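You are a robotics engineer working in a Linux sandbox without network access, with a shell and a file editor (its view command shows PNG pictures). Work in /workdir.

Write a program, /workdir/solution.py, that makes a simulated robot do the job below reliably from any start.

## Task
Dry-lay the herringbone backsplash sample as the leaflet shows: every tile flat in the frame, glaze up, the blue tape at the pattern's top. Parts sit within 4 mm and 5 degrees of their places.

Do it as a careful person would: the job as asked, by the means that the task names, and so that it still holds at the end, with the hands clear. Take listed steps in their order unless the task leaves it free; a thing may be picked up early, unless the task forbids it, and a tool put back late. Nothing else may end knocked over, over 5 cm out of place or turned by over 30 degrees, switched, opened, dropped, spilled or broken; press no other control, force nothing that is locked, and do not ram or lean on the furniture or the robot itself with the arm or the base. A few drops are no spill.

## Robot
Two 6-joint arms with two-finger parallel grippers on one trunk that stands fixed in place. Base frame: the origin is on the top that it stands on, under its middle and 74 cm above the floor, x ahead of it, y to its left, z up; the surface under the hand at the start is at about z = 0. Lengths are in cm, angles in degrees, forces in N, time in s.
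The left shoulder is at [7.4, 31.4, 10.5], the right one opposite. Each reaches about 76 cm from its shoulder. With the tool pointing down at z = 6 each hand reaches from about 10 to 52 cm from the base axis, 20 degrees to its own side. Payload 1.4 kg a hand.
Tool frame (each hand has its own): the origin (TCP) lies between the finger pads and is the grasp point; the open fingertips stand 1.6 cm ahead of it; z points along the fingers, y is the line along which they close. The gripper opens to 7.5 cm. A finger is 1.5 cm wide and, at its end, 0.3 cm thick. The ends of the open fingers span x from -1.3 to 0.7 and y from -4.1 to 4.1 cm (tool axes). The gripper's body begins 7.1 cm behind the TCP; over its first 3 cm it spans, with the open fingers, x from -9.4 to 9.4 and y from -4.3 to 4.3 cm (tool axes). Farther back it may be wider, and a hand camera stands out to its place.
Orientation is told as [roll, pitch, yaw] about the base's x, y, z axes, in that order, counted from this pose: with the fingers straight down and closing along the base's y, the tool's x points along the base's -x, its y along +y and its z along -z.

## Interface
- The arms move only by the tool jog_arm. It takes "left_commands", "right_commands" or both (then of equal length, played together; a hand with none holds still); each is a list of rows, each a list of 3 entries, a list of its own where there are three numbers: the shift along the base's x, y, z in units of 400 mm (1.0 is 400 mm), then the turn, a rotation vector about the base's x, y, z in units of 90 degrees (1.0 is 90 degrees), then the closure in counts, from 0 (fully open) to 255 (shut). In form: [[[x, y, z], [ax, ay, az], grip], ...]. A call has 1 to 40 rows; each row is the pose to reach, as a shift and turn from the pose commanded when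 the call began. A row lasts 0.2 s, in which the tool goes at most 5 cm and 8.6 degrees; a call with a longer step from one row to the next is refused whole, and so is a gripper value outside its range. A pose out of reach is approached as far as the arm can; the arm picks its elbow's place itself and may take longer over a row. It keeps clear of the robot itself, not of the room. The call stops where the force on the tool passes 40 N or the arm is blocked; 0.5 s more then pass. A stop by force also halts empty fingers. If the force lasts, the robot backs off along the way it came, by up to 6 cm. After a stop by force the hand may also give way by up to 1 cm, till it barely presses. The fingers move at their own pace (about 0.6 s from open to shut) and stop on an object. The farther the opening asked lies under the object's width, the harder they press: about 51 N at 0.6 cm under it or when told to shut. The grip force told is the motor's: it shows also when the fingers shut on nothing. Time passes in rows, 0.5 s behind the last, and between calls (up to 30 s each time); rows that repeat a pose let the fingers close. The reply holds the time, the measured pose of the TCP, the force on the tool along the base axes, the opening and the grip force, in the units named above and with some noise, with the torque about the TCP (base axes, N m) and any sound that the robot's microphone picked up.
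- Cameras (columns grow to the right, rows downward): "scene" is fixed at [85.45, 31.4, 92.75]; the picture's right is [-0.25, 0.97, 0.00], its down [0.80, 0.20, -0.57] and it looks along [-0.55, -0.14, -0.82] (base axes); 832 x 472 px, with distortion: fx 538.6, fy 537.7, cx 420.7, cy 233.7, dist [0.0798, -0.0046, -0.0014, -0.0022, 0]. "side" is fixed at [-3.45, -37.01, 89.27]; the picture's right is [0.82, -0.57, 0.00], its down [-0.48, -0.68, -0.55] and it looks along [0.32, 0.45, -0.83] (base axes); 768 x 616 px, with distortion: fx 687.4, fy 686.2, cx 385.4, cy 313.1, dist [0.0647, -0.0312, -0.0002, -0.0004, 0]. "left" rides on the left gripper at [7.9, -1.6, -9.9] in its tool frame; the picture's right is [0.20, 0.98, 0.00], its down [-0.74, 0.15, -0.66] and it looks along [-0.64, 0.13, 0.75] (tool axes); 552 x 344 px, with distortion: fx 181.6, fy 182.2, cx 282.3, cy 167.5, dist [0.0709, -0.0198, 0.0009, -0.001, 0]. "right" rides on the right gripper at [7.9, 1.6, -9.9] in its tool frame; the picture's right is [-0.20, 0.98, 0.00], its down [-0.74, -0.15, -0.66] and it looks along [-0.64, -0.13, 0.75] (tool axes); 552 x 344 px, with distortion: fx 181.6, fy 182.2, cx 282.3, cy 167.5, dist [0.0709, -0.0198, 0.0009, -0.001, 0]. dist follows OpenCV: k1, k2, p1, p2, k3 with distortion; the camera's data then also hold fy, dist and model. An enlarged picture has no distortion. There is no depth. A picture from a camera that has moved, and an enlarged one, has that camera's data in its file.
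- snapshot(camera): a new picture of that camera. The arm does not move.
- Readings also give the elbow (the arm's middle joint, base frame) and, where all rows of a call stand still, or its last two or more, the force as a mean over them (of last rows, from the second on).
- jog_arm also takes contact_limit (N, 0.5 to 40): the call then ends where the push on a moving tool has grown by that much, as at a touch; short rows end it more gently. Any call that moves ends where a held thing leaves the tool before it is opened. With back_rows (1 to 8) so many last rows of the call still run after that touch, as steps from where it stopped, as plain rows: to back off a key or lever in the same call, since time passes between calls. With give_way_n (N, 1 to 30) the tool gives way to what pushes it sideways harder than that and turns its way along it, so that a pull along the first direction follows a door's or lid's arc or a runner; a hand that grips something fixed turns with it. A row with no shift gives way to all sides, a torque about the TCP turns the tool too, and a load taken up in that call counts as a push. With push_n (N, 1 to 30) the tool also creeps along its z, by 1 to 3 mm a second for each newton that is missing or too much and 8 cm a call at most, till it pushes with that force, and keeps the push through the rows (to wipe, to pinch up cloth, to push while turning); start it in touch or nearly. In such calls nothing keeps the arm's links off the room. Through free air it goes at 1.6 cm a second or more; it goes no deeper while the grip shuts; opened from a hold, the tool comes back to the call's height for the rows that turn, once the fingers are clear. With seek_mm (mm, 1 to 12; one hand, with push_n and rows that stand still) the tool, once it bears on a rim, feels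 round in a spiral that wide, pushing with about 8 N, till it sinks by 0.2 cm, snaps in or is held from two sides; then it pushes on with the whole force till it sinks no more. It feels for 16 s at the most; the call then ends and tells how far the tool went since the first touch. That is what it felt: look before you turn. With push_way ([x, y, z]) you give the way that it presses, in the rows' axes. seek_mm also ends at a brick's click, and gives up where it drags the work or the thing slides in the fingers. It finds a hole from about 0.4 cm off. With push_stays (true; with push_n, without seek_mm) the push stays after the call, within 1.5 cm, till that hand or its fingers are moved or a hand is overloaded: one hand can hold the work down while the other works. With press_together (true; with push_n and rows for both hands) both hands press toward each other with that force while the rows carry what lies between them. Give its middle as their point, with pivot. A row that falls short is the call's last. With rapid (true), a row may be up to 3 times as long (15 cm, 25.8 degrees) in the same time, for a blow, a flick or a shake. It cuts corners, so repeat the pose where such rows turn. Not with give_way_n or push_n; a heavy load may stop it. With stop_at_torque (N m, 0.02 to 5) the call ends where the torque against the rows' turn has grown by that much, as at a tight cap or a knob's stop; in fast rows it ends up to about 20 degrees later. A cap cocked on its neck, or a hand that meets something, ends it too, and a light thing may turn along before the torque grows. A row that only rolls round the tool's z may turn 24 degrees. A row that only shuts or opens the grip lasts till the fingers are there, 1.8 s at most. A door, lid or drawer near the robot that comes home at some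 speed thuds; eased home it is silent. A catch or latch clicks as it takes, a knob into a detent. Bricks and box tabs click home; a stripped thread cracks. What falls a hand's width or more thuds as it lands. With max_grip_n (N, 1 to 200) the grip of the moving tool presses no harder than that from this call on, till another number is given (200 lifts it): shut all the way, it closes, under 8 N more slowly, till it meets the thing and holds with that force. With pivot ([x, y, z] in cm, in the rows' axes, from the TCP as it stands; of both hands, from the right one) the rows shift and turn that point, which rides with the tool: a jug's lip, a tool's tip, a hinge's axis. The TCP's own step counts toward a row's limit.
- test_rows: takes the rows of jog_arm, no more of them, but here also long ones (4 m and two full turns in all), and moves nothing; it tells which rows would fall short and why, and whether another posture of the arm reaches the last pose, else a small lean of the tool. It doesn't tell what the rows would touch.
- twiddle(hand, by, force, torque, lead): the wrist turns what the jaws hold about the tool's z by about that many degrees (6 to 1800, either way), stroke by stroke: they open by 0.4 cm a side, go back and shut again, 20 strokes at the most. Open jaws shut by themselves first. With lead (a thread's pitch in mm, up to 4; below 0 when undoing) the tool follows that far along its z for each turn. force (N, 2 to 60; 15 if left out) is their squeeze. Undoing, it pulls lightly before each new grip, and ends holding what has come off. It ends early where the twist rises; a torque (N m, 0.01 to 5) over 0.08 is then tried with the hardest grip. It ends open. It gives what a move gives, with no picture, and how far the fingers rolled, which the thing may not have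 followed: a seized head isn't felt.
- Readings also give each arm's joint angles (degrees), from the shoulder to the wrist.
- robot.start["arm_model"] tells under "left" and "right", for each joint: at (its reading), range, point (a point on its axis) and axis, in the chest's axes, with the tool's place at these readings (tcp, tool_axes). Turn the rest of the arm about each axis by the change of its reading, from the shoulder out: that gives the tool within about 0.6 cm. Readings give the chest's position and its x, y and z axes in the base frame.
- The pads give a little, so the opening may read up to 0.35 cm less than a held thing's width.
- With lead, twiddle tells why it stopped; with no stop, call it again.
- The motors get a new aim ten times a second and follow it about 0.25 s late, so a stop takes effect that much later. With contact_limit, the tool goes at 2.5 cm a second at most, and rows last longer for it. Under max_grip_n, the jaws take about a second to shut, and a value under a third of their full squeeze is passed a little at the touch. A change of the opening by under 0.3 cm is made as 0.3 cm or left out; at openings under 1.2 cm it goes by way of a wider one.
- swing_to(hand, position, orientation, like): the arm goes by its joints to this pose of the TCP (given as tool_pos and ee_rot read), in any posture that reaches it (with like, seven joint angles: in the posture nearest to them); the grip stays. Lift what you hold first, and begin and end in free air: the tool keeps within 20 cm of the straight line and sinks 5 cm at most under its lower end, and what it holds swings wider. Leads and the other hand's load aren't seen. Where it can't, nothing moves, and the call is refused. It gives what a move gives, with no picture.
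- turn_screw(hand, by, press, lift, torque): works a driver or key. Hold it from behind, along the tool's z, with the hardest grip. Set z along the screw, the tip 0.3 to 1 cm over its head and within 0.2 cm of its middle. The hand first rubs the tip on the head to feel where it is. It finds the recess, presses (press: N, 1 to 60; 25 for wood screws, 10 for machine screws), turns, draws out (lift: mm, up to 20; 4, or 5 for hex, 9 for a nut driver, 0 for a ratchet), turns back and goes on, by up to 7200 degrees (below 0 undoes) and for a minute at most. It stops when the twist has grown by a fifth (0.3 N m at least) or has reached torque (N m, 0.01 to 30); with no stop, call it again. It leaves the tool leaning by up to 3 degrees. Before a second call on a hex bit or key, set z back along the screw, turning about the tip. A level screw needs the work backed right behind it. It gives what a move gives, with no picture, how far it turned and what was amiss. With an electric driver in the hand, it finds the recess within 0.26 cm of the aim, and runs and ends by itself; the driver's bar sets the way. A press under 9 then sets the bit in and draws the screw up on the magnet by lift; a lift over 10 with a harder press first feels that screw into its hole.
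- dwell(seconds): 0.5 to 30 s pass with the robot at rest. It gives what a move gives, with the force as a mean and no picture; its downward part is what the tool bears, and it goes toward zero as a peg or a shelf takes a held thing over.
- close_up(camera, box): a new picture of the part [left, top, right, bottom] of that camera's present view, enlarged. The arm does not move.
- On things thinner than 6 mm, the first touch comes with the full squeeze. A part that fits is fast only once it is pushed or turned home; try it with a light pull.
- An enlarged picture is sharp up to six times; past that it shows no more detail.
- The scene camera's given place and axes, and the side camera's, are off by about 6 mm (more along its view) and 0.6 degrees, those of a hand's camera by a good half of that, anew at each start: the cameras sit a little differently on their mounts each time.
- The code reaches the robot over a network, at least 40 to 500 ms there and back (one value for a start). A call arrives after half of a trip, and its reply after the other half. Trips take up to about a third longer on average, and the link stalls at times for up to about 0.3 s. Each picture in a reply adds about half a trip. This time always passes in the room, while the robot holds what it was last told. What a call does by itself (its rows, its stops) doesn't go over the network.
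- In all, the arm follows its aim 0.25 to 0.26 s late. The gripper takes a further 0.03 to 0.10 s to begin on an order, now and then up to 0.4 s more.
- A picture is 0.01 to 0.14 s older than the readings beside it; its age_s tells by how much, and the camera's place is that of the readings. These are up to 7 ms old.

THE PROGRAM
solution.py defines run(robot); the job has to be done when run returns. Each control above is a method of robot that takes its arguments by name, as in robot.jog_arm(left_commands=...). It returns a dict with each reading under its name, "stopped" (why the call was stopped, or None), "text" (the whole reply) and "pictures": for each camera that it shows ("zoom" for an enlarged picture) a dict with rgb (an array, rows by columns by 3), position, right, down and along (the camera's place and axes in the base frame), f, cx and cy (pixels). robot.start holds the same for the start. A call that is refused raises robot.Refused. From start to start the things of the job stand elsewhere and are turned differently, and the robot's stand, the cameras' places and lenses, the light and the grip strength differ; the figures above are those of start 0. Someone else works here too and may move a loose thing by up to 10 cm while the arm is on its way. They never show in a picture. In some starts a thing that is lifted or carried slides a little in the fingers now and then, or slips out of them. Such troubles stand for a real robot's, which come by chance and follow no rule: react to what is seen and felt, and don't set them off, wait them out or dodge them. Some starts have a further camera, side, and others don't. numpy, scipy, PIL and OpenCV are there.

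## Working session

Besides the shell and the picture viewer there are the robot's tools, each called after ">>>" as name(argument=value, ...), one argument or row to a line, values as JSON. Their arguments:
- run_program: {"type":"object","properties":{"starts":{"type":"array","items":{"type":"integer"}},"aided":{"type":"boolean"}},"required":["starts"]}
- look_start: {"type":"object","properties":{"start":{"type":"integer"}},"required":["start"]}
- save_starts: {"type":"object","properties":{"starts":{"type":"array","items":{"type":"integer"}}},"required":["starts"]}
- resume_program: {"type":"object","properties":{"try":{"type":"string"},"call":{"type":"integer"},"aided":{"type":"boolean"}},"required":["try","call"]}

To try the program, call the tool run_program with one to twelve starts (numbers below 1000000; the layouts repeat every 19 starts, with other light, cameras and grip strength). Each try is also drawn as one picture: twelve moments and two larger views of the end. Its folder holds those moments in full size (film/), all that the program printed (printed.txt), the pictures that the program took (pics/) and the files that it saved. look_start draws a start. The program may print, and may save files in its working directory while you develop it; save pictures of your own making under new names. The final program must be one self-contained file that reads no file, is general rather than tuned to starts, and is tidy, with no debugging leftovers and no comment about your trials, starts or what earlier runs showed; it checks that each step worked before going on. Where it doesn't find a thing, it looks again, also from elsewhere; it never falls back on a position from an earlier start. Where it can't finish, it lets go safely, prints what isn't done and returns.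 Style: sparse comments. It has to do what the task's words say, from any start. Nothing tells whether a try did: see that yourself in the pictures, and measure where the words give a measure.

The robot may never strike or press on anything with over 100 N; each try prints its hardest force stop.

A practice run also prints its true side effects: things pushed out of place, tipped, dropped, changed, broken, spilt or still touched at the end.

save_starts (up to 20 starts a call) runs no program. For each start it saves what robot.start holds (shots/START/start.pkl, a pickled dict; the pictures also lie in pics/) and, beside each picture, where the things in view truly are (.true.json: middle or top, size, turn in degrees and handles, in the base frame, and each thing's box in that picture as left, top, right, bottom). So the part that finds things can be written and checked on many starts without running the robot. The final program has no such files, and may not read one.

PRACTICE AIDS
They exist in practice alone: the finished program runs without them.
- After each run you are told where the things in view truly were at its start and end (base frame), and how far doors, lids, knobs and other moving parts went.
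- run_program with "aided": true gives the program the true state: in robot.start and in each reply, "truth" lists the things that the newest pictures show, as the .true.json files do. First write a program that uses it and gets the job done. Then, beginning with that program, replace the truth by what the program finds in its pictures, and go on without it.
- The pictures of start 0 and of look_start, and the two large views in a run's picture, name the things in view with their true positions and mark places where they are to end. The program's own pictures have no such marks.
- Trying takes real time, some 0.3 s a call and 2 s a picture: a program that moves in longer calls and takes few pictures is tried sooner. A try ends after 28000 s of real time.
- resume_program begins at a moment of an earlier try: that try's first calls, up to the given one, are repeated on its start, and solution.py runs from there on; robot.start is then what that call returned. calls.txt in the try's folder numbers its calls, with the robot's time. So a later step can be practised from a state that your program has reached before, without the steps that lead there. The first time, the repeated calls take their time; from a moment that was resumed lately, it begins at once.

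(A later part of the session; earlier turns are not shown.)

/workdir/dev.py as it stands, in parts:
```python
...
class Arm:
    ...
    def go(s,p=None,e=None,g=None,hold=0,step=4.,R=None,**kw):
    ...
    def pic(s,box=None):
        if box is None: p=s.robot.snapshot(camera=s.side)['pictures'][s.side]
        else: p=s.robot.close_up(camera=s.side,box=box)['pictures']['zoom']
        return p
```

View /workdir/viz/z.png

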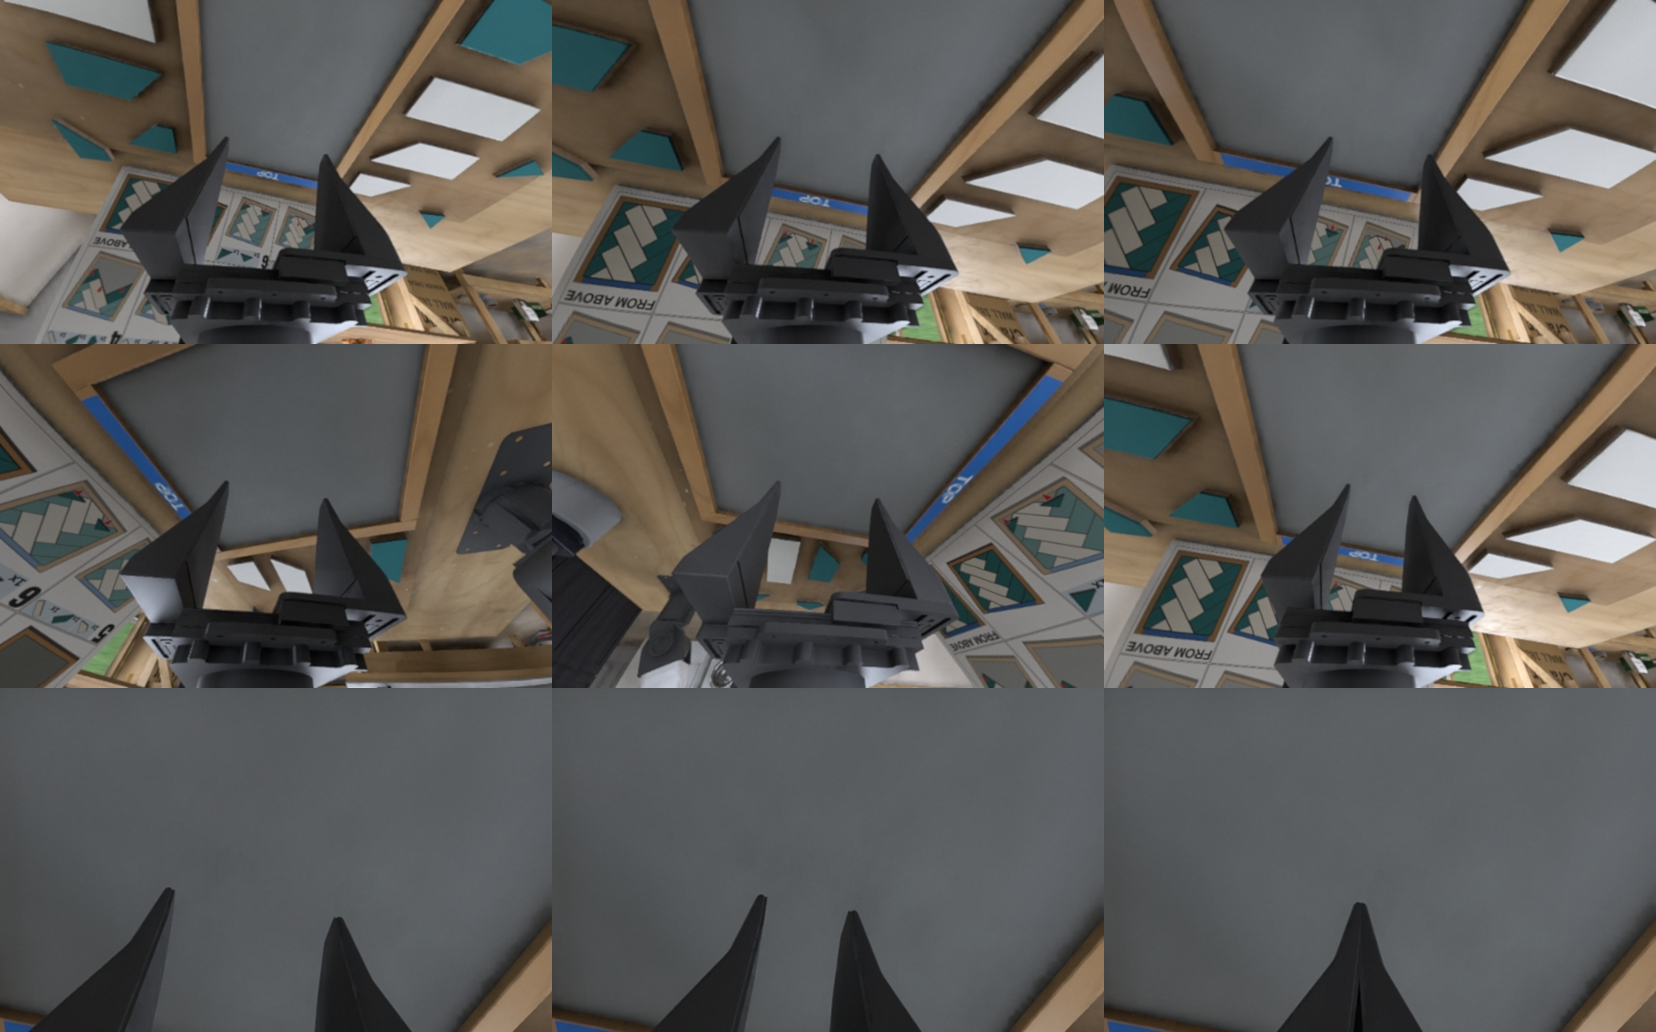

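```bash
cd /workdir
cat > vis.py <<'EOF'
import numpy as np, cv2
from scipy.spatial.transform import Rotation as Rot
from scipy.ndimage import map_coordinates
def T_of(R,p):
    T=np.eye(4); T[:3,:3]=R; T[:3,3]=p; return T
def inv(T): return T_of(T[:3,:3].T,-T[:3,:3].T@T[:3,3])
def ap(T,P): return np.asarray(P,float)@T[:3,:3].T+T[:3,3]
def ex(x): return T_of(Rot.from_rotvec(x[3:6]).as_matrix(),x[:3])
def lg(T): return np.r_[T[:3,3],Rot.from_matrix(T[:3,:3]).as_rotvec()]
def planar(x,y,z,a): return T_of(Rot.from_euler('z',a,degrees=True).as_matrix(),[x,y,z])
class Pic:
    def __init__(s,p):
        s.rgb=p['rgb']; s.f=np.array([p['f'],p.get('fy',p['f'])]); s.c=np.array([p['cx'],p['cy']])
        s.k=np.array(p.get('dist',np.zeros(5)),float)
        u,_,v=np.linalg.svd(np.c_[p['right'],p['down'],p['along']])
        s.T=T_of(u@v,p['position']); s.h,s.w=s.rgb.shape[:2]
    def proj(s,Pc):
        z=np.maximum(Pc[...,2],1e-3); x=Pc[...,0]/z; y=Pc[...,1]/z
        r2=np.minimum(x*x+y*y,4.0); k=s.k
        g=1+k[0]*r2+k[1]*r2*r2
        return np.stack([x*g+2*k[2]*x*y+k[3]*(r2+2*x*x),y*g+k[2]*(r2+2*y*y)+2*k[3]*x*y],-1)*s.f+s.c
    def ray(s,uv):
        n=(np.asarray(uv,float)-s.c)/s.f; q=n.copy()
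        for _ in range(8):
            q=q+n-(s.proj(np.concatenate([q,np.ones_like(q[...,:1])],-1))-s.c)/s.f
        return np.concatenate([q,np.ones_like(q[...,:1])],-1)
EOF
cat dev.py > solution.py; cat >> solution.py <<'EOF'
def run(robot):
    import builtins
    fr=[t for t in robot.start['truth'] if t['name']=='tile sample frame'][0]
    cx,cy,_=fr['centre']
    A=Arm(robot,'left')
    out={}
    A.go([cx+7,cy+9,7],[0,0,45]); out['a']=A.pic(); out['a2']=A.pic([138,0,414,172]); out['a4']=A.pic([60,40,198,126]); out['a5']=A.pic([330,60,468,146])
    A.go([cx-3.5,cy+23.3,6],[0,0,90]); out['b']=A.pic(); out['b2']=A.pic([138,0,414,172]);  out['b4']=A.pic([210,86,348,172])
    A.go([cx-11.5,cy+22,6],[0,0,90]); out['c']=A.pic(); out['c2']=A.pic([138,0,414,172]);  out['c4']=A.pic([210,86,348,172])
    for k in (1,2,3,6):
        out['f%d'%k]=A.pic([276-276/k,146-172/k,276+276/k,146+172/k] if k>1 else [0,0,552,344])
    pickle.dump(out,open('log.pkl','wb'))
EOF
```

```text
(no output)
```

>>> run_program(
  starts=[8],
  aided=true,
)

```text
start 8: the program ran to its end; ended at 8 s after 17 calls; force stops 0; side effects: none; picture: runs/005_start8/film.png
truly, at the start (base frame, cm): tile sample frame middle [31.9, 15.8, 2.1], turned -91.0 degrees; white triangle tile middle [25.8, 52.0, 1.4], turned -17.0 degrees; teal triangle tile middle [49.5, 52.0, 1.4], turned 53.0 degrees; teal cut tile middle [35.1, -25.3, 1.4], turned 141.0 degrees; white cut tile middle [36.4, 38.8, 1.4], turned -91.0 degrees; teal cut tile middle [35.5, -6.2, 1.4], turned -91.0 degrees; teal cut tile middle [43.5, -3.9, 1.4], turned -91.0 degrees; white whole tile middle [28.4, 39.1, 1.4], turned -91.0 degrees; teal cut tile middle [20.4, 37.9, 1.4], turned -91.0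 degrees; teal cut tile middle [47.6, -14.5, 1.4], turned -175.0 degrees; white whole tile middle [27.5, -7.4, 1.4], turned -91.0 degrees; teal cut tile middle [19.5, -5.3, 1.4], turned -91.0 degrees; white cut tile middle [44.4, 36.2, 1.4], turned -91.0 degrees; teal triangle tile middle [22.1, -24.1, 1.4], turned -173.0 degrees; teal triangle tile middle [35.6, 55.2, 1.4], turned 156.0 degrees; tile parts board middle [31.9, 15.8, 0.5], turned -91.0 degrees
truly, at the end (base frame, cm): tile sample frame middle [31.9, 15.8, 2.1], turned -91.0 degrees; white triangle tile middle [25.8, 52.0, 1.4], turned -17.0 degrees; teal triangle tile middle [49.5, 52.0, 1.4], turned 53.0 degrees; teal cut tile middle [35.1, -25.3, 1.4], turned 141.0 degrees; white cut tile middle [36.4, 38.8, 1.4], turned -91.0 degrees; teal cut tile middle [35.5, -6.2, 1.4], turned -91.0 degrees; teal cut tile middle [43.5, -3.9, 1.4], turned -91.0 degrees; white whole tile middle [28.4, 39.1, 1.4], turned -91.0 degrees; teal cut tile middle [20.4, 37.9, 1.4], turned -91.0 degrees; teal cut tile middle [47.6, -14.5, 1.4], turned -175.0 degrees; white whole tile middle [27.5, -7.4, 1.4], turned -91.0 degrees; teal cut tile middle [19.5, -5.3, 1.4], turned -91.0 degrees; white cut tile middle [44.4, 36.2, 1.4], turned -91.0 degrees; teal triangle tile middle [22.1, -24.1, 1.4], turned -173.0 degrees; teal triangle tile middle [35.6, 55.2, 1.4], turned 156.0 degrees; tile parts board middle [31.9, 15.8, 0.5], turned -91.0 degrees
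[38.9 24.8  7. ] [0, 0, 45] 0 -> 2.2 [38.8, 24.77, 7.0] [0.1, 0.0, 44.7] [3.4, 20.3, 0.0, 93.1, 66.6, 90.1, 48.1] [-5.2, 0.4, -1.0] 7.49 0.0 None
[28.4 39.1  6. ] [0, 0, 90] 0 -> 4.7 [28.38, 39.17, 5.83] [-0.1, 0.0, 90.2] [-31.3, -0.2, 0.0, 120.2, 60.0, 90.0, 58.9] [2.0, 0.5, 1.1] 7.49 0.1 None
[20.4 37.8  6. ] [0, 0, 90] 0 -> 6.3 [20.61, 37.95, 6.02] [-0.1, -0.3, 90.3] [-40.1, -16.7, 0.0, 133.6, 62.9, 90.2, 50.2] [1.5, 1.5, 0.5] 7.49 0.0 None
```

```bash
cd /workdir; python3 -c "
import cv2,numpy as np,pickle
L=pickle.load(open('runs/005_start8/log.pkl','rb'))
for k in L: print(k,L[k]['f'],L[k]['cx'],L[k]['cy'],L[k]['rgb'].shape)
g=[L[k]['rgb'][:344,:552,::-1] for k in ('a','a4','a5','b','b2','b4','c','c2','f1')]
cv2.imwrite('viz/z.png',np.vstack([np.hstack(g[i*3:i*3+3]) for i in range(3)]))
"
```

```text
a 181.6 282.3 167.5 (344, 552, 3)
a2 375.2 287.3 334.2 (347, 552, 3)
a4 754.6 879.0 509.2 (347, 552, 3)
a5 748.2 -185.7 431.5 (347, 552, 3)
b 181.6 282.3 167.5 (344, 552, 3)
b2 375.2 287.3 334.2 (347, 552, 3)
b4 733.6 288.6 326.4 (347, 552, 3)
c 181.6 282.3 167.5 (344, 552, 3)
c2 375.2 287.3 334.2 (347, 552, 3)
c4 733.6 288.6 326.4 (347, 552, 3)
f1 187.8 282.2 169.1 (347, 552, 3)
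f2 373.0 287.3 215.7 (347, 552, 3)
f3 554.3 293.9 237.5 (347, 552, 3)
f6 1095.2 313.4 301.8 (347, 552, 3)
```

View /workdir/viz/z.png

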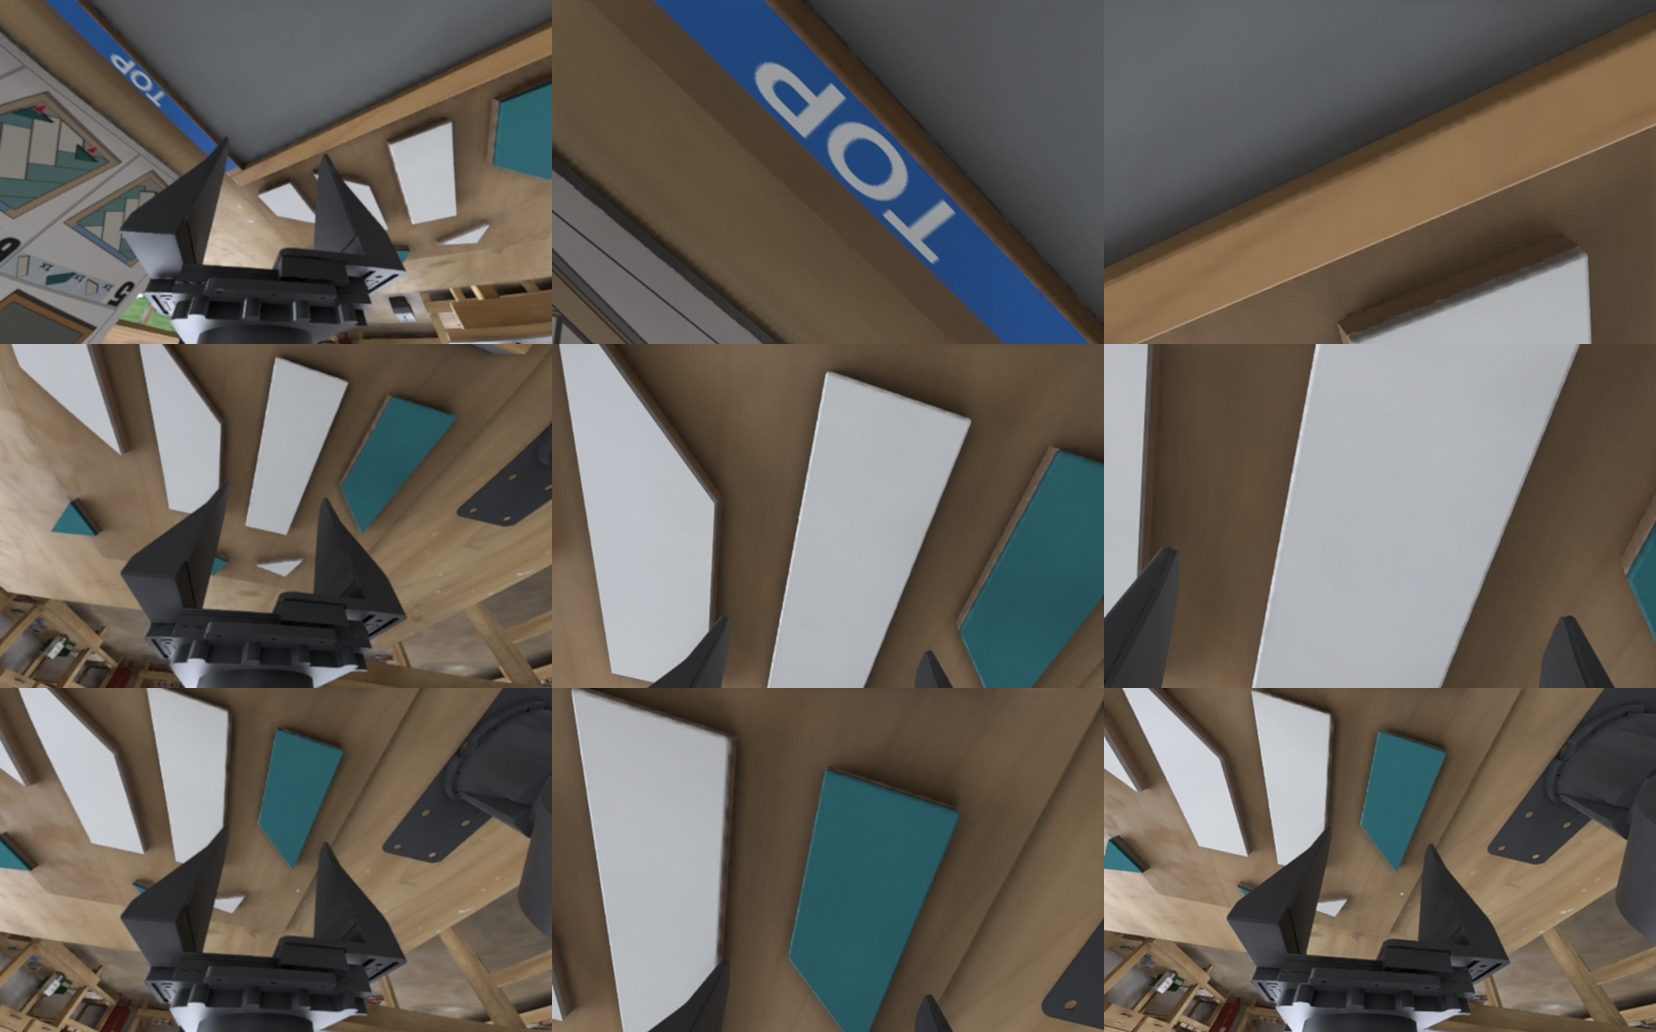

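```bash
cd /workdir; cat > vis.py <<'EOF'
import numpy as np, cv2
from scipy.spatial.transform import Rotation as Rot
from scipy.ndimage import gaussian_filter1d
def T_of(R,p):
    T=np.eye(4); T[:3,:3]=R; T[:3,3]=p; return T
def inv(T): return T_of(T[:3,:3].T,-T[:3,:3].T@T[:3,3])
def ap(T,P): return np.asarray(P,float)@T[:3,:3].T+T[:3,3]
def rot(v): return cv2.Rodrigues(np.asarray(v,float))[0]
def rvec(R): return Rot.from_matrix(R).as_rotvec()
def nudge(T,x): return T_of(rot(x[3:6])@T[:3,:3],T[:3,3]+x[:3])
def diff(A,B): return np.r_[A[:3,3]-B[:3,3],rvec(A[:3,:3]@B[:3,:3].T)]
def planar(x,y,z,a): return T_of(rot([0,0,np.radians(a)]),[x,y,z])
def yaw_of(T): return np.degrees(np.arctan2(T[1,0],T[0,0]))
R0=np.diag([-1.,1,-1])
def rpy(a): return Rot.from_euler('xyz',a,degrees=True).as_matrix()@R0
class Pic:
    def __init__(s,p):
        rgb=p['rgb']; s.f=p['f']; s.c=np.array([p['cx'],p['cy']])
        if 'dist' in p:
            K=np.array([[p['f'],0,p['cx']],[0,p['fy'],p['cy']],[0,0,1]]); K2=K.copy(); K2[1,1]=p['f']
            rgb=cv2.undistort(rgb,K,np.array(p['dist'],float),None,K2)
        s.rgb=rgb; s.im=rgb.astype(np.float32)
        u,_,v=np.linalg.svd(np.c_[p['right'],p['down'],p['along']])
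        s.T=T_of(u@v,p['position']); s.h,s.w=s.rgb.shape[:2]; s.mask=None
    def proj(s,Pc): return Pc[...,:2]/np.maximum(Pc[...,2:],1e-3)*s.f+s.c
    def ray(s,uv):
        n=(np.asarray(uv,float)-s.c)/s.f
        return np.concatenate([n,np.ones_like(n[...,:1])],-1)
D=5/2**.5
CELLS={
'pent':('teal',[(5.5,0),(6,0),(6,1.5),(5.5,2),(4.5,1)]),
'TL':('teal',[(0,0),(1.5,0),(0,1.5)]),
'wtri':('white',[(3.5,0),(5.5,0),(4.5,1)]),
'R1':('teal',[(6,1.5),(6,3.5),(5.5,4),(4.5,3)]),
'L1':('teal',[(1.5,0),(2.5,1),(0,3.5),(0,1.5)]),
'W1':('white',[(1.5,0),(3.5,0),(5.5,2),(4.5,3)]),
'R2':('teal',[(6,3.5),(6,5.5),(5.5,6),(4.5,5)]),
'L2':('teal',[(1.5,2),(2.5,3),(0,5.5),(0,3.5)]),
'W2':('white',[(2.5,1),(5.5,4),(4.5,5),(1.5,2)]),
'W4':('white',[(2.5,5),(4.5,7),(2.5,7),(1.5,6)]),
'L3':('teal',[(1.5,4),(2.5,5),(0.5,7),(0,7),(0,5.5)]),
'W3':('white',[(2.5,3),(5.5,6),(4.5,7),(1.5,4)]),
'stri':('teal',[(1.5,6),(2.5,7),(0.5,7)]),
'BR':('teal',[(6,5.5),(6,7),(4.5,7)])}
def normals(P):
    e=np.roll(P,-1,0)-P; e/=np.linalg.norm(e,axis=1)[:,None]
    return np.c_[-e[:,1],e[:,0]]
def inset(P,by):
    n=normals(P); c=(n*P).sum(1)+by
    return np.array([np.linalg.solve([n[i-1],n[i]],[c[i-1],c[i]]) for i in range(len(P))])
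def outline(cell):
    P=np.array([((u-3)*D,(3.5-v)*D) for u,v in cell[::-1]])
    n=normals(P)
    return inset(P,np.where(np.abs(n).max(1)>.9,.06,.1))
POLY={k:outline(v[1]) for k,v in CELLS.items()}
def search(pic,T,P,Dn,Tn,W,reach):
    """P points, Dn inward dirs, Tn tangents in camera-from-object T."""
    Pc=ap(T,P); uv=pic.proj(Pc)
    t=pic.proj(ap(T,P+.01*Tn))-uv; t/=np.linalg.norm(t,axis=1)[:,None]+1e-12
    n=np.c_[-t[:,1],t[:,0]]
    n*=np.sign(((pic.proj(ap(T,P+.01*Dn))-uv)*n).sum(1))[:,None]
    ok=(Pc[:,2]>3)&(uv>4).all(1)&(uv<[pic.w-5,pic.h-5]).all(1)
    if pic.mask is not None:
        q=np.clip(uv,0,[pic.w-1,pic.h-1]).astype(int); ok&=pic.mask[q[:,1],q[:,0]]==0
    idx=np.nonzero(ok)[0]
    if not len(idx): return idx,np.zeros((0,2)),np.zeros((0,2)),np.zeros(0)
    uv,t,n,W=uv[idx],t[idx],n[idx],W[idx]
    s=np.arange(-reach-3,reach+3.01,.5)
    prof=0
    for k in (-1.5,-.5,.5,1.5):
        g=(uv[:,None]+k*t[:,None]+s[None,:,None]*n[:,None]).astype(np.float32)
        prof=prof+cv2.remap(pic.im,g[...,0],g[...,1],cv2.INTER_LINEAR,borderMode=cv2.BORDER_REPLICATE)/4
    f=(prof*W[:,None]).sum(2)
    d=gaussian_filter1d(f,1.4,axis=1,order=1,mode='nearest')*2
    sc=d*np.exp(-.5*(s/(reach*1.2))**2)
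    peak=np.zeros_like(d,bool); peak[:,6:-6]=(d[:,6:-6]>=d[:,5:-7])&(d[:,6:-6]>d[:,7:-5])
    sc=np.where(peak,sc,0); j=np.clip(sc.argmax(1),1,len(s)-2); r=np.arange(len(j))
    a,b,c=d[r,j-1],d[r,j],d[r,j+1]
    off=s[j]+.25*(a-c)/np.minimum(a-2*b+c,-1e-6)
    good=(sc[r,j]>0)&(b>2.5)
    return idx[good],(uv+off[:,None]*n)[good],n[good],b[good]
EOF
cat > cal0.py <<'EOF'
from vis import *
import pickle,sys,json
from scipy.optimize import least_squares
def seg(a,b,dn,w,step=.5,m=.4):
    a,b=np.array(a,float),np.array(b,float); L=np.linalg.norm(b-a); t=(b-a)/L
    k=np.linspace(m,L-m,max(2,int(L/step)))
    return a+k[:,None]*t,np.tile(dn,(len(k),1)),np.tile(t,(len(k),1)),np.tile(w,(len(k),1))
def frame_edges():
    E=[];lab=[]
    ox,oy,ix,iy=12.5,14.25,10.7,12.45
    blue=[-.7,0,.7]; lum=[.8,.4,0]; wood=[.7,0,-.7]
    def add(l,*a): E.append(seg(*a)); lab.extend([l]*len(E[-1][0]))
    add(0,(-10,oy,0),(10,oy,0),(0,-1,0),blue); add(1,(-10,iy,0),(10,iy,0),(0,1,0),blue)
    for s in (-1,1):
        add(2,(s*ox,-oy,0),(s*ox,oy,0),(-s,0,0),lum); add(3,(s*ix,-iy,0),(s*ix,iy,0),(s,0,0),lum)
        add(4,(s*ix,-iy,-1),(s*ix,iy,-1),(s,0,0),wood); add(5,(-ix,s*iy,-1),(ix,s*iy,-1),(0,s,0),wood)
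        add(6,(s*10.1,iy,0),(s*10.1,oy,0),(-s,0,0),blue,.3,.3)
    add(7,(-ox,-oy,0),(ox,-oy,0),(0,1,0),lum); add(8,(-ix,-iy,0),(ix,-iy,0),(0,-1,0),lum)
    return [np.concatenate([e[i] for e in E]).astype(float) for i in range(4)],np.array(lab)
if __name__=='__main__':
    d=pickle.load(open(sys.argv[1],'rb'))
    (P,Dn,Tn,W),lab=frame_edges()
    F=planar(*d['frame']['centre'][:2],3.2,d['frame']['yaw'])
    ims=[]
    for l in d['log'][:20]:
        pic=Pic(l['pic']); im=pic.rgb[...,::-1].copy()
        uv=pic.proj(ap(inv(pic.T)@F,P))
        for q in uv:
            if abs(q).max()<2000: cv2.circle(im,(int(q[0]),int(q[1])),1,(0,0,255),-1)
        ims.append(im)
    cv2.imwrite('viz/z.png',np.vstack([np.hstack([ims[i] for i in r]) for r in ((0,4,10),(15,16,6))]))
EOF
python3 cal0.py runs/004_start6/log.pkl; cp viz/z.png viz/z1.png; python3 cal0.py runs/004_start1/log.pkl; python3 -c "
import cv2,numpy as np
cv2.imwrite('viz/z.png',np.vstack([cv2.imread('viz/z1.png'),cv2.imread('viz/z.png')[:344]]))"
```

```text
(no output)
```

View /workdir/viz/z.png

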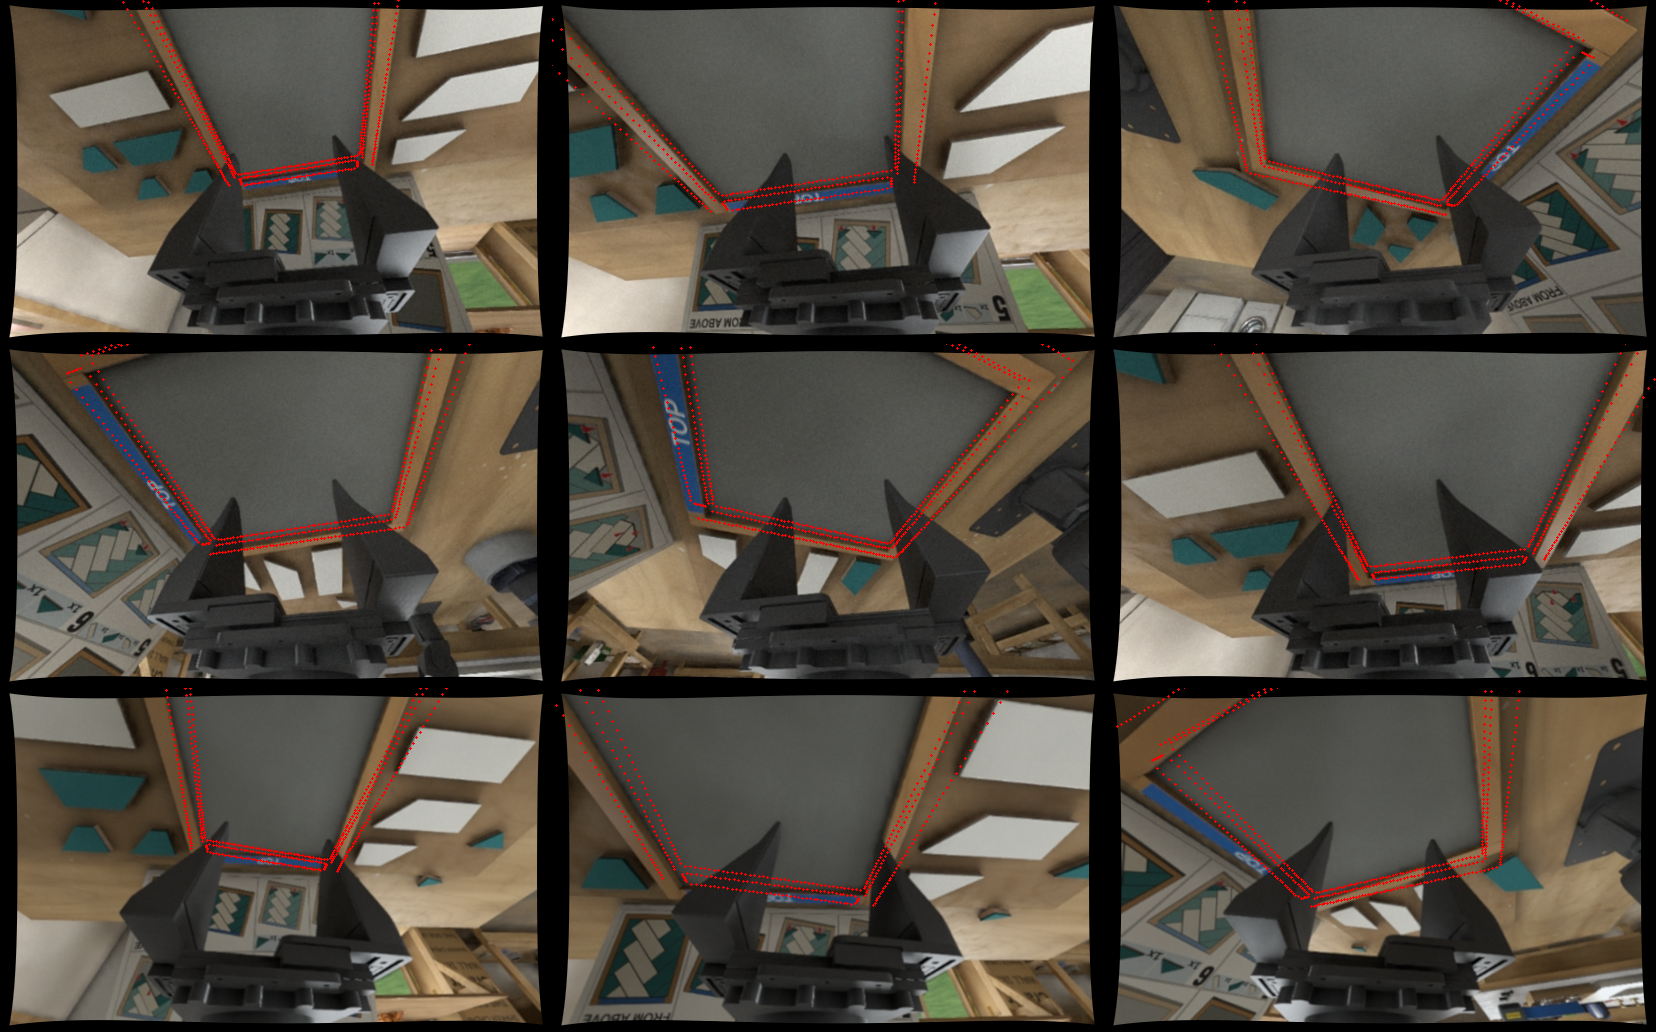

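```bash
cd /workdir; cat >> vis.py <<'EOF'
def area_centre(P):
    Q=np.roll(P,-1,0); c=P[:,0]*Q[:,1]-P[:,1]*Q[:,0]
    return abs(c.sum())/2,((P+Q)*c[:,None]).sum(0)/(3*c.sum())
ANG=np.radians(np.arange(0,360,2.)); DIRS=np.c_[np.cos(ANG),np.sin(ANG)]
CEN={k:area_centre(P)[1] for k,P in POLY.items()}
LOC={k:P-CEN[k] for k,P in POLY.items()}
KINDS=['pent','TL','wtri','R1','L1','W1','W2','W4','L3','stri']
SUP={k:np.array([np.roll((LOC[k]@DIRS.T).max(0),i) for i in range(180)]) for k in KINDS}
def to_plane(pic,T,uv,z):
    r=pic.ray(uv)@T[:3,:3].T
    return T[:3,3]+r*((z-T[2,3])/np.minimum(r[:,2],-.05))[:,None]
def blobs(pic,T,colour,z=1.9):
    im=cv2.GaussianBlur(pic.im,(0,0),.7); R,G,B=im[...,0],im[...,1],im[...,2]
    if colour=='teal': f=np.where(B-G<.6*(G-R)+6,(G-R)/(G+R+30),0); levels=(.06,.1,.15,.2)
    elif colour=='blue': f=np.where(B-G>.35*(B-R),(B-R)/(B+R+30),0); levels=(.1,.16,.24)
    else: f=np.where(np.abs(R-B)<.3*G,B,0); levels=(70,85,100,115,135,155,180,205,230)
    for lv in levels:
        m=(f>lv).astype(np.uint8)
        if pic.mask is not None: m[pic.mask>0]=0
        for c in cv2.findContours(m,cv2.RETR_LIST,cv2.CHAIN_APPROX_SIMPLE)[0]:
            a=cv2.contourArea(c)
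            if a<20: continue
            h=cv2.convexHull(c)[:,0].astype(float)
            if h.min()<1 or (h>[pic.w-2,pic.h-2]).any(): continue
            full=a/cv2.contourArea(h.astype(np.float32))
            h=cv2.convexHull((h[:,None]+[[.5,0],[-.5,0],[0,.5],[0,-.5]]).reshape(-1,2).astype(np.float32))[:,0]
            yield to_plane(pic,T,h,z)[:,:2],full
def find_tiles(pic,T,z=1.9):
    out=[]
    for colour in ('teal','white'):
        for P,full in blobs(pic,T,colour,z):
            a,c=area_centre(P)
            if not 6<a<90 or full<.8: continue
            h=((P-c)@DIRS.T).max(0); fits={}
            for k in KINDS:
                if CELLS[k][0]==colour:
                    e=np.sqrt(((SUP[k]-h)**2).mean(1)); fits[k]=(e.min(),2.*e.argmin())
            k=min(fits,key=fits.get)
            if fits[k][0]<.55: out.append(dict(kind=k,colour=colour,err=fits[k][0],xy=c,yaw=fits[k][1],fits=fits,area=a))
    keep=[]
    for o in sorted(out,key=lambda o:o['err']):
        if all(np.linalg.norm(o['xy']-q['xy'])>2.2 for q in keep): keep.append(o)
    return keep
EOF
cat > t_det.py <<'EOF'
from vis import *
import pickle,json,glob
SZ={(6.1,4.8):'pent',(7.1,3.6):'TL',(7.2,4.8):'R1',(12.2,4.8):'L1',(14.7,4.8):'W1',(14.8,4.8):'W2',(9.7,4.8):'W4',(11.1,4.8):'L3'}
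def kind(t):
    if 'tile' not in t['name'] or t['name'].startswith('tile'): return None
    if t['size'][:2]==[4.7,4.7]: return 'wtri' if 'white' in t['name'] else 'stri'
    return SZ[tuple(t['size'][:2])]
def truth(s):
    seen={}
    for f in sorted(glob.glob(f'shots/{s}/pics/*.true.json')):
        for t in json.load(open(f))['things']: seen[(t['name'],tuple(t['centre']))]=t
    return list(seen.values())
if __name__=='__main__':
    conv={}
    for s in range(19):
        d=pickle.load(open(f'shots/{s}/start.pkl','rb')); tr=[t for t in truth(s) if kind(t)]
        for cam in ('scene','side'):
            pic=Pic(d['pictures'][cam]); F=find_tiles(pic,pic.T)
            ok=bad=0; fp=[]
            for o in F:
                t=min(tr,key=lambda t:np.linalg.norm(o['xy']-t['centre'][:2]))
                if np.linalg.norm(o['xy']-t['centre'][:2])<3.5:
                    if kind(t)==o['kind']:
                        ok+=1
                        if t['tilt']==0 and o['err']<.2: conv.setdefault(o['kind'],[]).append(int((o['yaw']-t['yaw'])%360))
                    else: bad+=1; fp.append((kind(t),o['kind'],round(o['err'],2)))
                elif -10<o['xy'][0]<62 and abs(o['xy'][1])<75: fp.append((o['kind'],o['xy'].round().tolist(),round(o['err'],2)))
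            print(s,cam,np.round(pic.T[:3,3]),ok,bad,str(fp).replace('np.float64','')[:150])
    for k,v in conv.items(): print(k,np.percentile(v,[5,25,50,75,95]))
EOF
python3 t_det.py
```

```text
0 scene [85. 31. 93.] 10 3 [('TL', 'stri', (0.14)), ('TL', 'stri', (0.15)), ('stri', 'wtri', (0.21)), ('wtri', [33.0, -49.0], (0.5)), ('W4', [59.0, 30.0], (0.52)), ('wtri', [30.
0 side [ -3. -37.  89.] 10 2 [('TL', 'stri', (0.07)), ('R1', 'pent', (0.2)), ('wtri', [61.0, 37.0], (0.34))]
1 scene [131.  42.  99.] 5 6 [('L1', 'L3', (0.22)), ('TL', 'stri', (0.23)), ('stri', 'wtri', (0.23)), ('stri', [22.0, -20.0], (0.26)), ('L1', 'L3', (0.29)), ('R1', 'pent', (0.39))
1 side [ -53. -133.  154.] 5 4 [('pent', [38.0, -11.0], (0.33)), ('R1', 'TL', (0.34)), ('L3', 'R1', (0.36)), ('R1', 'pent', (0.47)), ('L1', 'R1', (0.51))]
2 scene [-40.  80. 115.] 6 3 [('pent', [33.0, -16.0], (0.2)), ('pent', [43.0, -13.0], (0.26)), ('pent', [41.0, -1.0], (0.26)), ('stri', [-3.0, -11.0], (0.26)), ('L1', 'L3', (0.29)
2 side [ 84. -10.  89.] 9 4 [('TL', 'stri', (0.12)), ('stri', 'wtri', (0.18)), ('L1', 'L3', (0.25)), ('TL', 'stri', (0.33)), ('wtri', [58.0, 26.0], (0.54))]
3 scene [105.  34.  74.] 9 3 [('TL', 'stri', (0.08)), ('wtri', [11.0, 45.0], (0.09)), ('TL', 'stri', (0.11)), ('L1', 'L3', (0.26)), ('pent', [23.0, 40.0], (0.43)), ('wtri', [4.0, 
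3 side [-81. 164. 139.] 7 4 [('L1', 'L3', (0.21)), ('TL', 'stri', (0.21)), ('R1', [38.0, -11.0], (0.24)), ('stri', 'wtri', (0.37)), ('TL', 'stri', (0.4)), ('wtri', [55.0, 14.0], 
4 scene [-41.  63.  96.] 11 2 [('TL', 'stri', (0.43)), ('L3', 'pent', (0.46)), ('wtri', [21.0, -72.0], (0.52)), ('wtri', [60.0, -46.0], (0.54))]
4 side [58. 35. 98.] 10 4 [('TL', 'stri', (0.13)), ('TL', 'stri', (0.18)), ('R1', 'pent', (0.24)), ('L1', 'L3', (0.25)), ('wtri', [43.0, 25.0], (0.37))]
5 scene [92. 47. 86.] 7 5 [('stri', 'wtri', (0.13)), ('TL', 'stri', (0.16)), ('TL', 'stri', (0.19)), ('L1', 'L3', (0.21)), ('L1', 'L3', (0.23))]
5 side [-97. 175.  97.] 6 5 [('L1', 'L3', (0.2)), ('R1', 'pent', (0.27)), ('L1', 'stri', (0.29)), ('stri', 'wtri', (0.33)), ('wtri', [6.0, -19.0], (0.52)), ('W2', 'W1', (0.54)), 
6 scene [-48.  91. 125.] 3 6 [('L1', 'L3', (0.25)), ('L1', 'L3', (0.28)), ('R1', 'pent', (0.3)), ('R1', 'pent', (0.3)), ('pent', 'stri', (0.32)), ('L3', 'TL', (0.33))]
6 side [ -25. -110.  152.] 8 2 [('TL', 'stri', (0.17)), ('stri', [38.0, -51.0], (0.19)), ('TL', 'stri', (0.22)), ('stri', [59.0, -15.0], (0.53)), ('TL', [61.0, -25.0], (0.54))]
7 scene [124.  46. 105.] 8 5 [('TL', 'stri', (0.12)), ('TL', 'stri', (0.22)), ('L1', 'L3', (0.23)), ('wtri', [1.0, -4.0], (0.39)), ('L1', 'L3', (0.44)), ('R1', 'stri', (0.51))]
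7 side [-61. 122. 112.] 9 4 [('TL', 'stri', (0.15)), ('TL', 'stri', (0.21)), ('L1', 'L3', (0.25)), ('R1', 'stri', (0.31))]
8 scene [-13. -29.  92.] 11 2 [('TL', 'stri', (0.08)), ('TL', 'stri', (0.14))]
8 side [74. 57. 92.] 10 3 [('TL', 'stri', (0.08)), ('TL', 'stri', (0.2)), ('L1', 'L3', (0.27))]
9 scene [ 97. -70.  75.] 11 3 [('TL', 'stri', (0.09)), ('L1', 'L3', (0.25)), ('wtri', [17.0, 62.0], (0.46)), ('TL', 'stri', (0.5))]
9 side [-17.  78.  97.] 8 1 [('W2', 'W1', (0.28))]
10 scene [ 73. -21.  93.] 9 4 [('TL', 'stri', (0.16)), ('TL', 'wtri', (0.22)), ('L1', 'L3', (0.27)), ('L1', 'L3', (0.27)), ('wtri', [61.0, 29.0], (0.52))]
10 side [ -9. -29.  94.] 9 3 [('TL', 'stri', (0.07)), ('TL', 'stri', (0.12)), ('L1', 'L3', (0.21))]
11 scene [108.  27. 122.] 7 6 [('TL', 'stri', (0.16)), ('stri', 'wtri', (0.18)), ('L1', 'L3', (0.25)), ('R1', 'pent', (0.26)), ('TL', 'stri', (0.3)), ('W4', [61.0, 27.0], (0.41)), 
11 side [-22. 100. 154.] 10 4 [('L1', 'L3', (0.16)), ('TL', 'stri', (0.18)), ('TL', 'stri', (0.18)), ('R1', 'pent', (0.26)), ('wtri', [42.0, -48.0], (0.28)), ('wtri', [39.0, -46.0]
12 scene [ 2. 37. 93.] 8 5 [('TL', 'stri', (0.18)), ('R1', 'pent', (0.25)), ('R1', 'pent', (0.25)), ('L1', 'L3', (0.25)), ('L1', 'L3', (0.32))]
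12 side [105. -13.  78.] 10 5 [('TL', 'stri', (0.1)), ('TL', 'stri', (0.14)), ('L1', 'L3', (0.25)), ('W4', 'wtri', (0.3)), ('R1', 'stri', (0.5))]
13 scene [-22.  40.  76.] 9 3 [('R1', 'pent', (0.24)), ('L1', 'L3', (0.26)), ('L3', 'pent', (0.37))]
13 side [89. 37. 76.] 10 3 [('stri', 'wtri', (0.11)), ('TL', 'stri', (0.12)), ('TL', 'stri', (0.27)), ('wtri', [8.0, 20.0], (0.52))]
14 scene [126.  67. 152.] 4 5 [('W4', [44.0, 33.0], (0.17)), ('pent', [35.0, -28.0], (0.19)), ('L3', [36.0, -10.0], (0.19)), ('R1', 'pent', (0.22)), ('L3', [15.0, 34.0], (0.23)), (
14 side [-21. -46.  72.] 7 5 [('TL', 'stri', (0.16)), ('L1', 'L3', (0.21)), ('TL', 'stri', (0.22)), ('R1', 'pent', (0.23)), ('pent', 'stri', (0.5))]
15 scene [82. 49. 94.] 8 5 [('TL', 'stri', (0.13)), ('R1', 'pent', (0.2)), ('L1', 'L3', (0.21)), ('L1', 'L3', (0.24)), ('TL', 'stri', (0.27))]
15 side [  0. -36.  93.] 8 3 [('TL', 'stri', (0.07)), ('L1', 'L3', (0.28)), ('W4', 'wtri', (0.53))]
16 scene [ -6. -29.  93.] 8 4 [('TL', 'stri', (0.09)), ('W4', 'wtri', (0.13)), ('L1', 'stri', (0.28)), ('stri', 'wtri', (0.29))]
16 side [117.  59. 106.] 12 2 [('TL', 'stri', (0.16)), ('TL', 'stri', (0.22)), ('wtri', [3.0, -3.0], (0.4)), ('W4', [30.0, -12.0], (0.54))]
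17 scene [123.  39. 109.] 9 4 [('TL', 'stri', (0.16)), ('TL', 'stri', (0.18)), ('L1', 'L3', (0.23)), ('R1', 'pent', (0.32)), ('wtri', [55.0, 22.0], (0.43))]
17 side [-77. 162. 142.] 8 3 [('L1', 'L3', (0.25)), ('L1', 'R1', (0.27)), ('wtri', [58.0, -6.0], (0.33)), ('TL', 'stri', (0.38)), ('wtri', [14.0, -32.0], (0.5))]
18 scene [-15.  35.  87.] 7 6 [('stri', 'wtri', (0.17)), ('stri', [2.0, -42.0], (0.19)), ('TL', 'stri', (0.24)), ('R1', 'pent', (0.25)), ('L1', 'L3', (0.26)), ('R1', 'pent', (0.27)
18 side [ 97. -58.  76.] 12 2 [('W4', 'wtri', (0.27)), ('W4', [1.0, 1.0], (0.36)), ('wtri', [13.0, 63.0], (0.42)), ('TL', 'stri', (0.48)), ('wtri', [4.0, 34.0], (0.51))]
L3 [314. 315. 316. 316. 317.]
W2 [ 44.  46. 224. 226. 226.]
pent [314.15 316.   316.   317.   318.  ]
W1 [224. 224. 224. 226. 226.]
R1 [314.  314.  315.5 316.  316. ]
W4 [224. 224. 225. 226. 226.]
wtri [223.95 225.   225.   225.   226.  ]
stri [316. 316. 316. 316. 316.]
L1 [314.  314.5 316.  316.  316. ]
```

```bash
cd /workdir
sed -e 's/^        print(np.round(p,2).*$/        s.short=any("out of reach" in k for k in r)\n        if s.short: s.p=np.array(r[h+"_tool_pos"]); s.R=rpy(r[h+"_ee_rot"])/' dev.py > dev2.py; cat dev2.py > solution.py; cat >> solution.py <<'EOF'
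def run(robot):
    rng=np.random.default_rng(1)
    arms={s:Arm(robot,s) for s in ('left','right')}
    truth={}
    def note(r):
        for t in r.get('truth',[]): truth[(t['name'],tuple(t['centre']))]=t
    note(robot.start)
    fr=[t for t in truth.values() if t['name']=='tile sample frame'][0]
    cy=fr['centre'][1]
    log=[]
    arms['left'].go([24,50,12],[0,0,0]); arms['right'].go([24,-50,12],[0,0,0])
    for side,sg in (('left',1),('right',-1)):
        A=arms[side]
        lo,hi=(-30,45) if cy*sg>0 else (-40,-5)
        azs=np.linspace(-55,45,26) if cy*sg>0 else np.linspace(-60,-5,16)
        for az in list(azs[::2][::-1])+list(azs[1::2]):
            r=rng.uniform(22,38); a=np.radians(az*sg)
            p=[6+r*np.cos(a),30*sg+r*np.sin(a),rng.uniform(7,12)]
            yaw=az*sg+rng.uniform(-95,95)
            A.go(e=[0,0,(az*sg+Rot.from_matrix(A.R@R0).as_euler('xyz',degrees=True)[2])/2],p=(A.p+p)/2)
            A.go(p,[rng.uniform(-4,4),rng.uniform(-4,4),yaw])
            for k in range(2):
                if k: A.go(A.p+rng.uniform(-.7,.7,3),R=Rot.from_rotvec(rng.uniform(-3,3,3),degrees=True).as_matrix()@A.R)
                z=robot.close_up(camera=side,box=[0,0,552,344]); note(z)
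                log.append(dict(side=side,r={k:v for k,v in A.r.items() if k not in('pictures','truth')},p=A.p.copy(),R=A.R.copy(),pic=z['pictures']['zoom']))
                if k==0: log[-1]['zoom']=A.pic([138,0,414,172])
        A.go([30,32*sg,12],[0,0,0]); A.go([24,50*sg,12],[0,0,0])
    pickle.dump(dict(log=log,truth=list(truth.values()),model=robot.start['arm_model'],start={k:v for k,v in robot.start.items() if k!='pictures'}),open('log.pkl','wb'))
EOF
```

```text
(no output)
```

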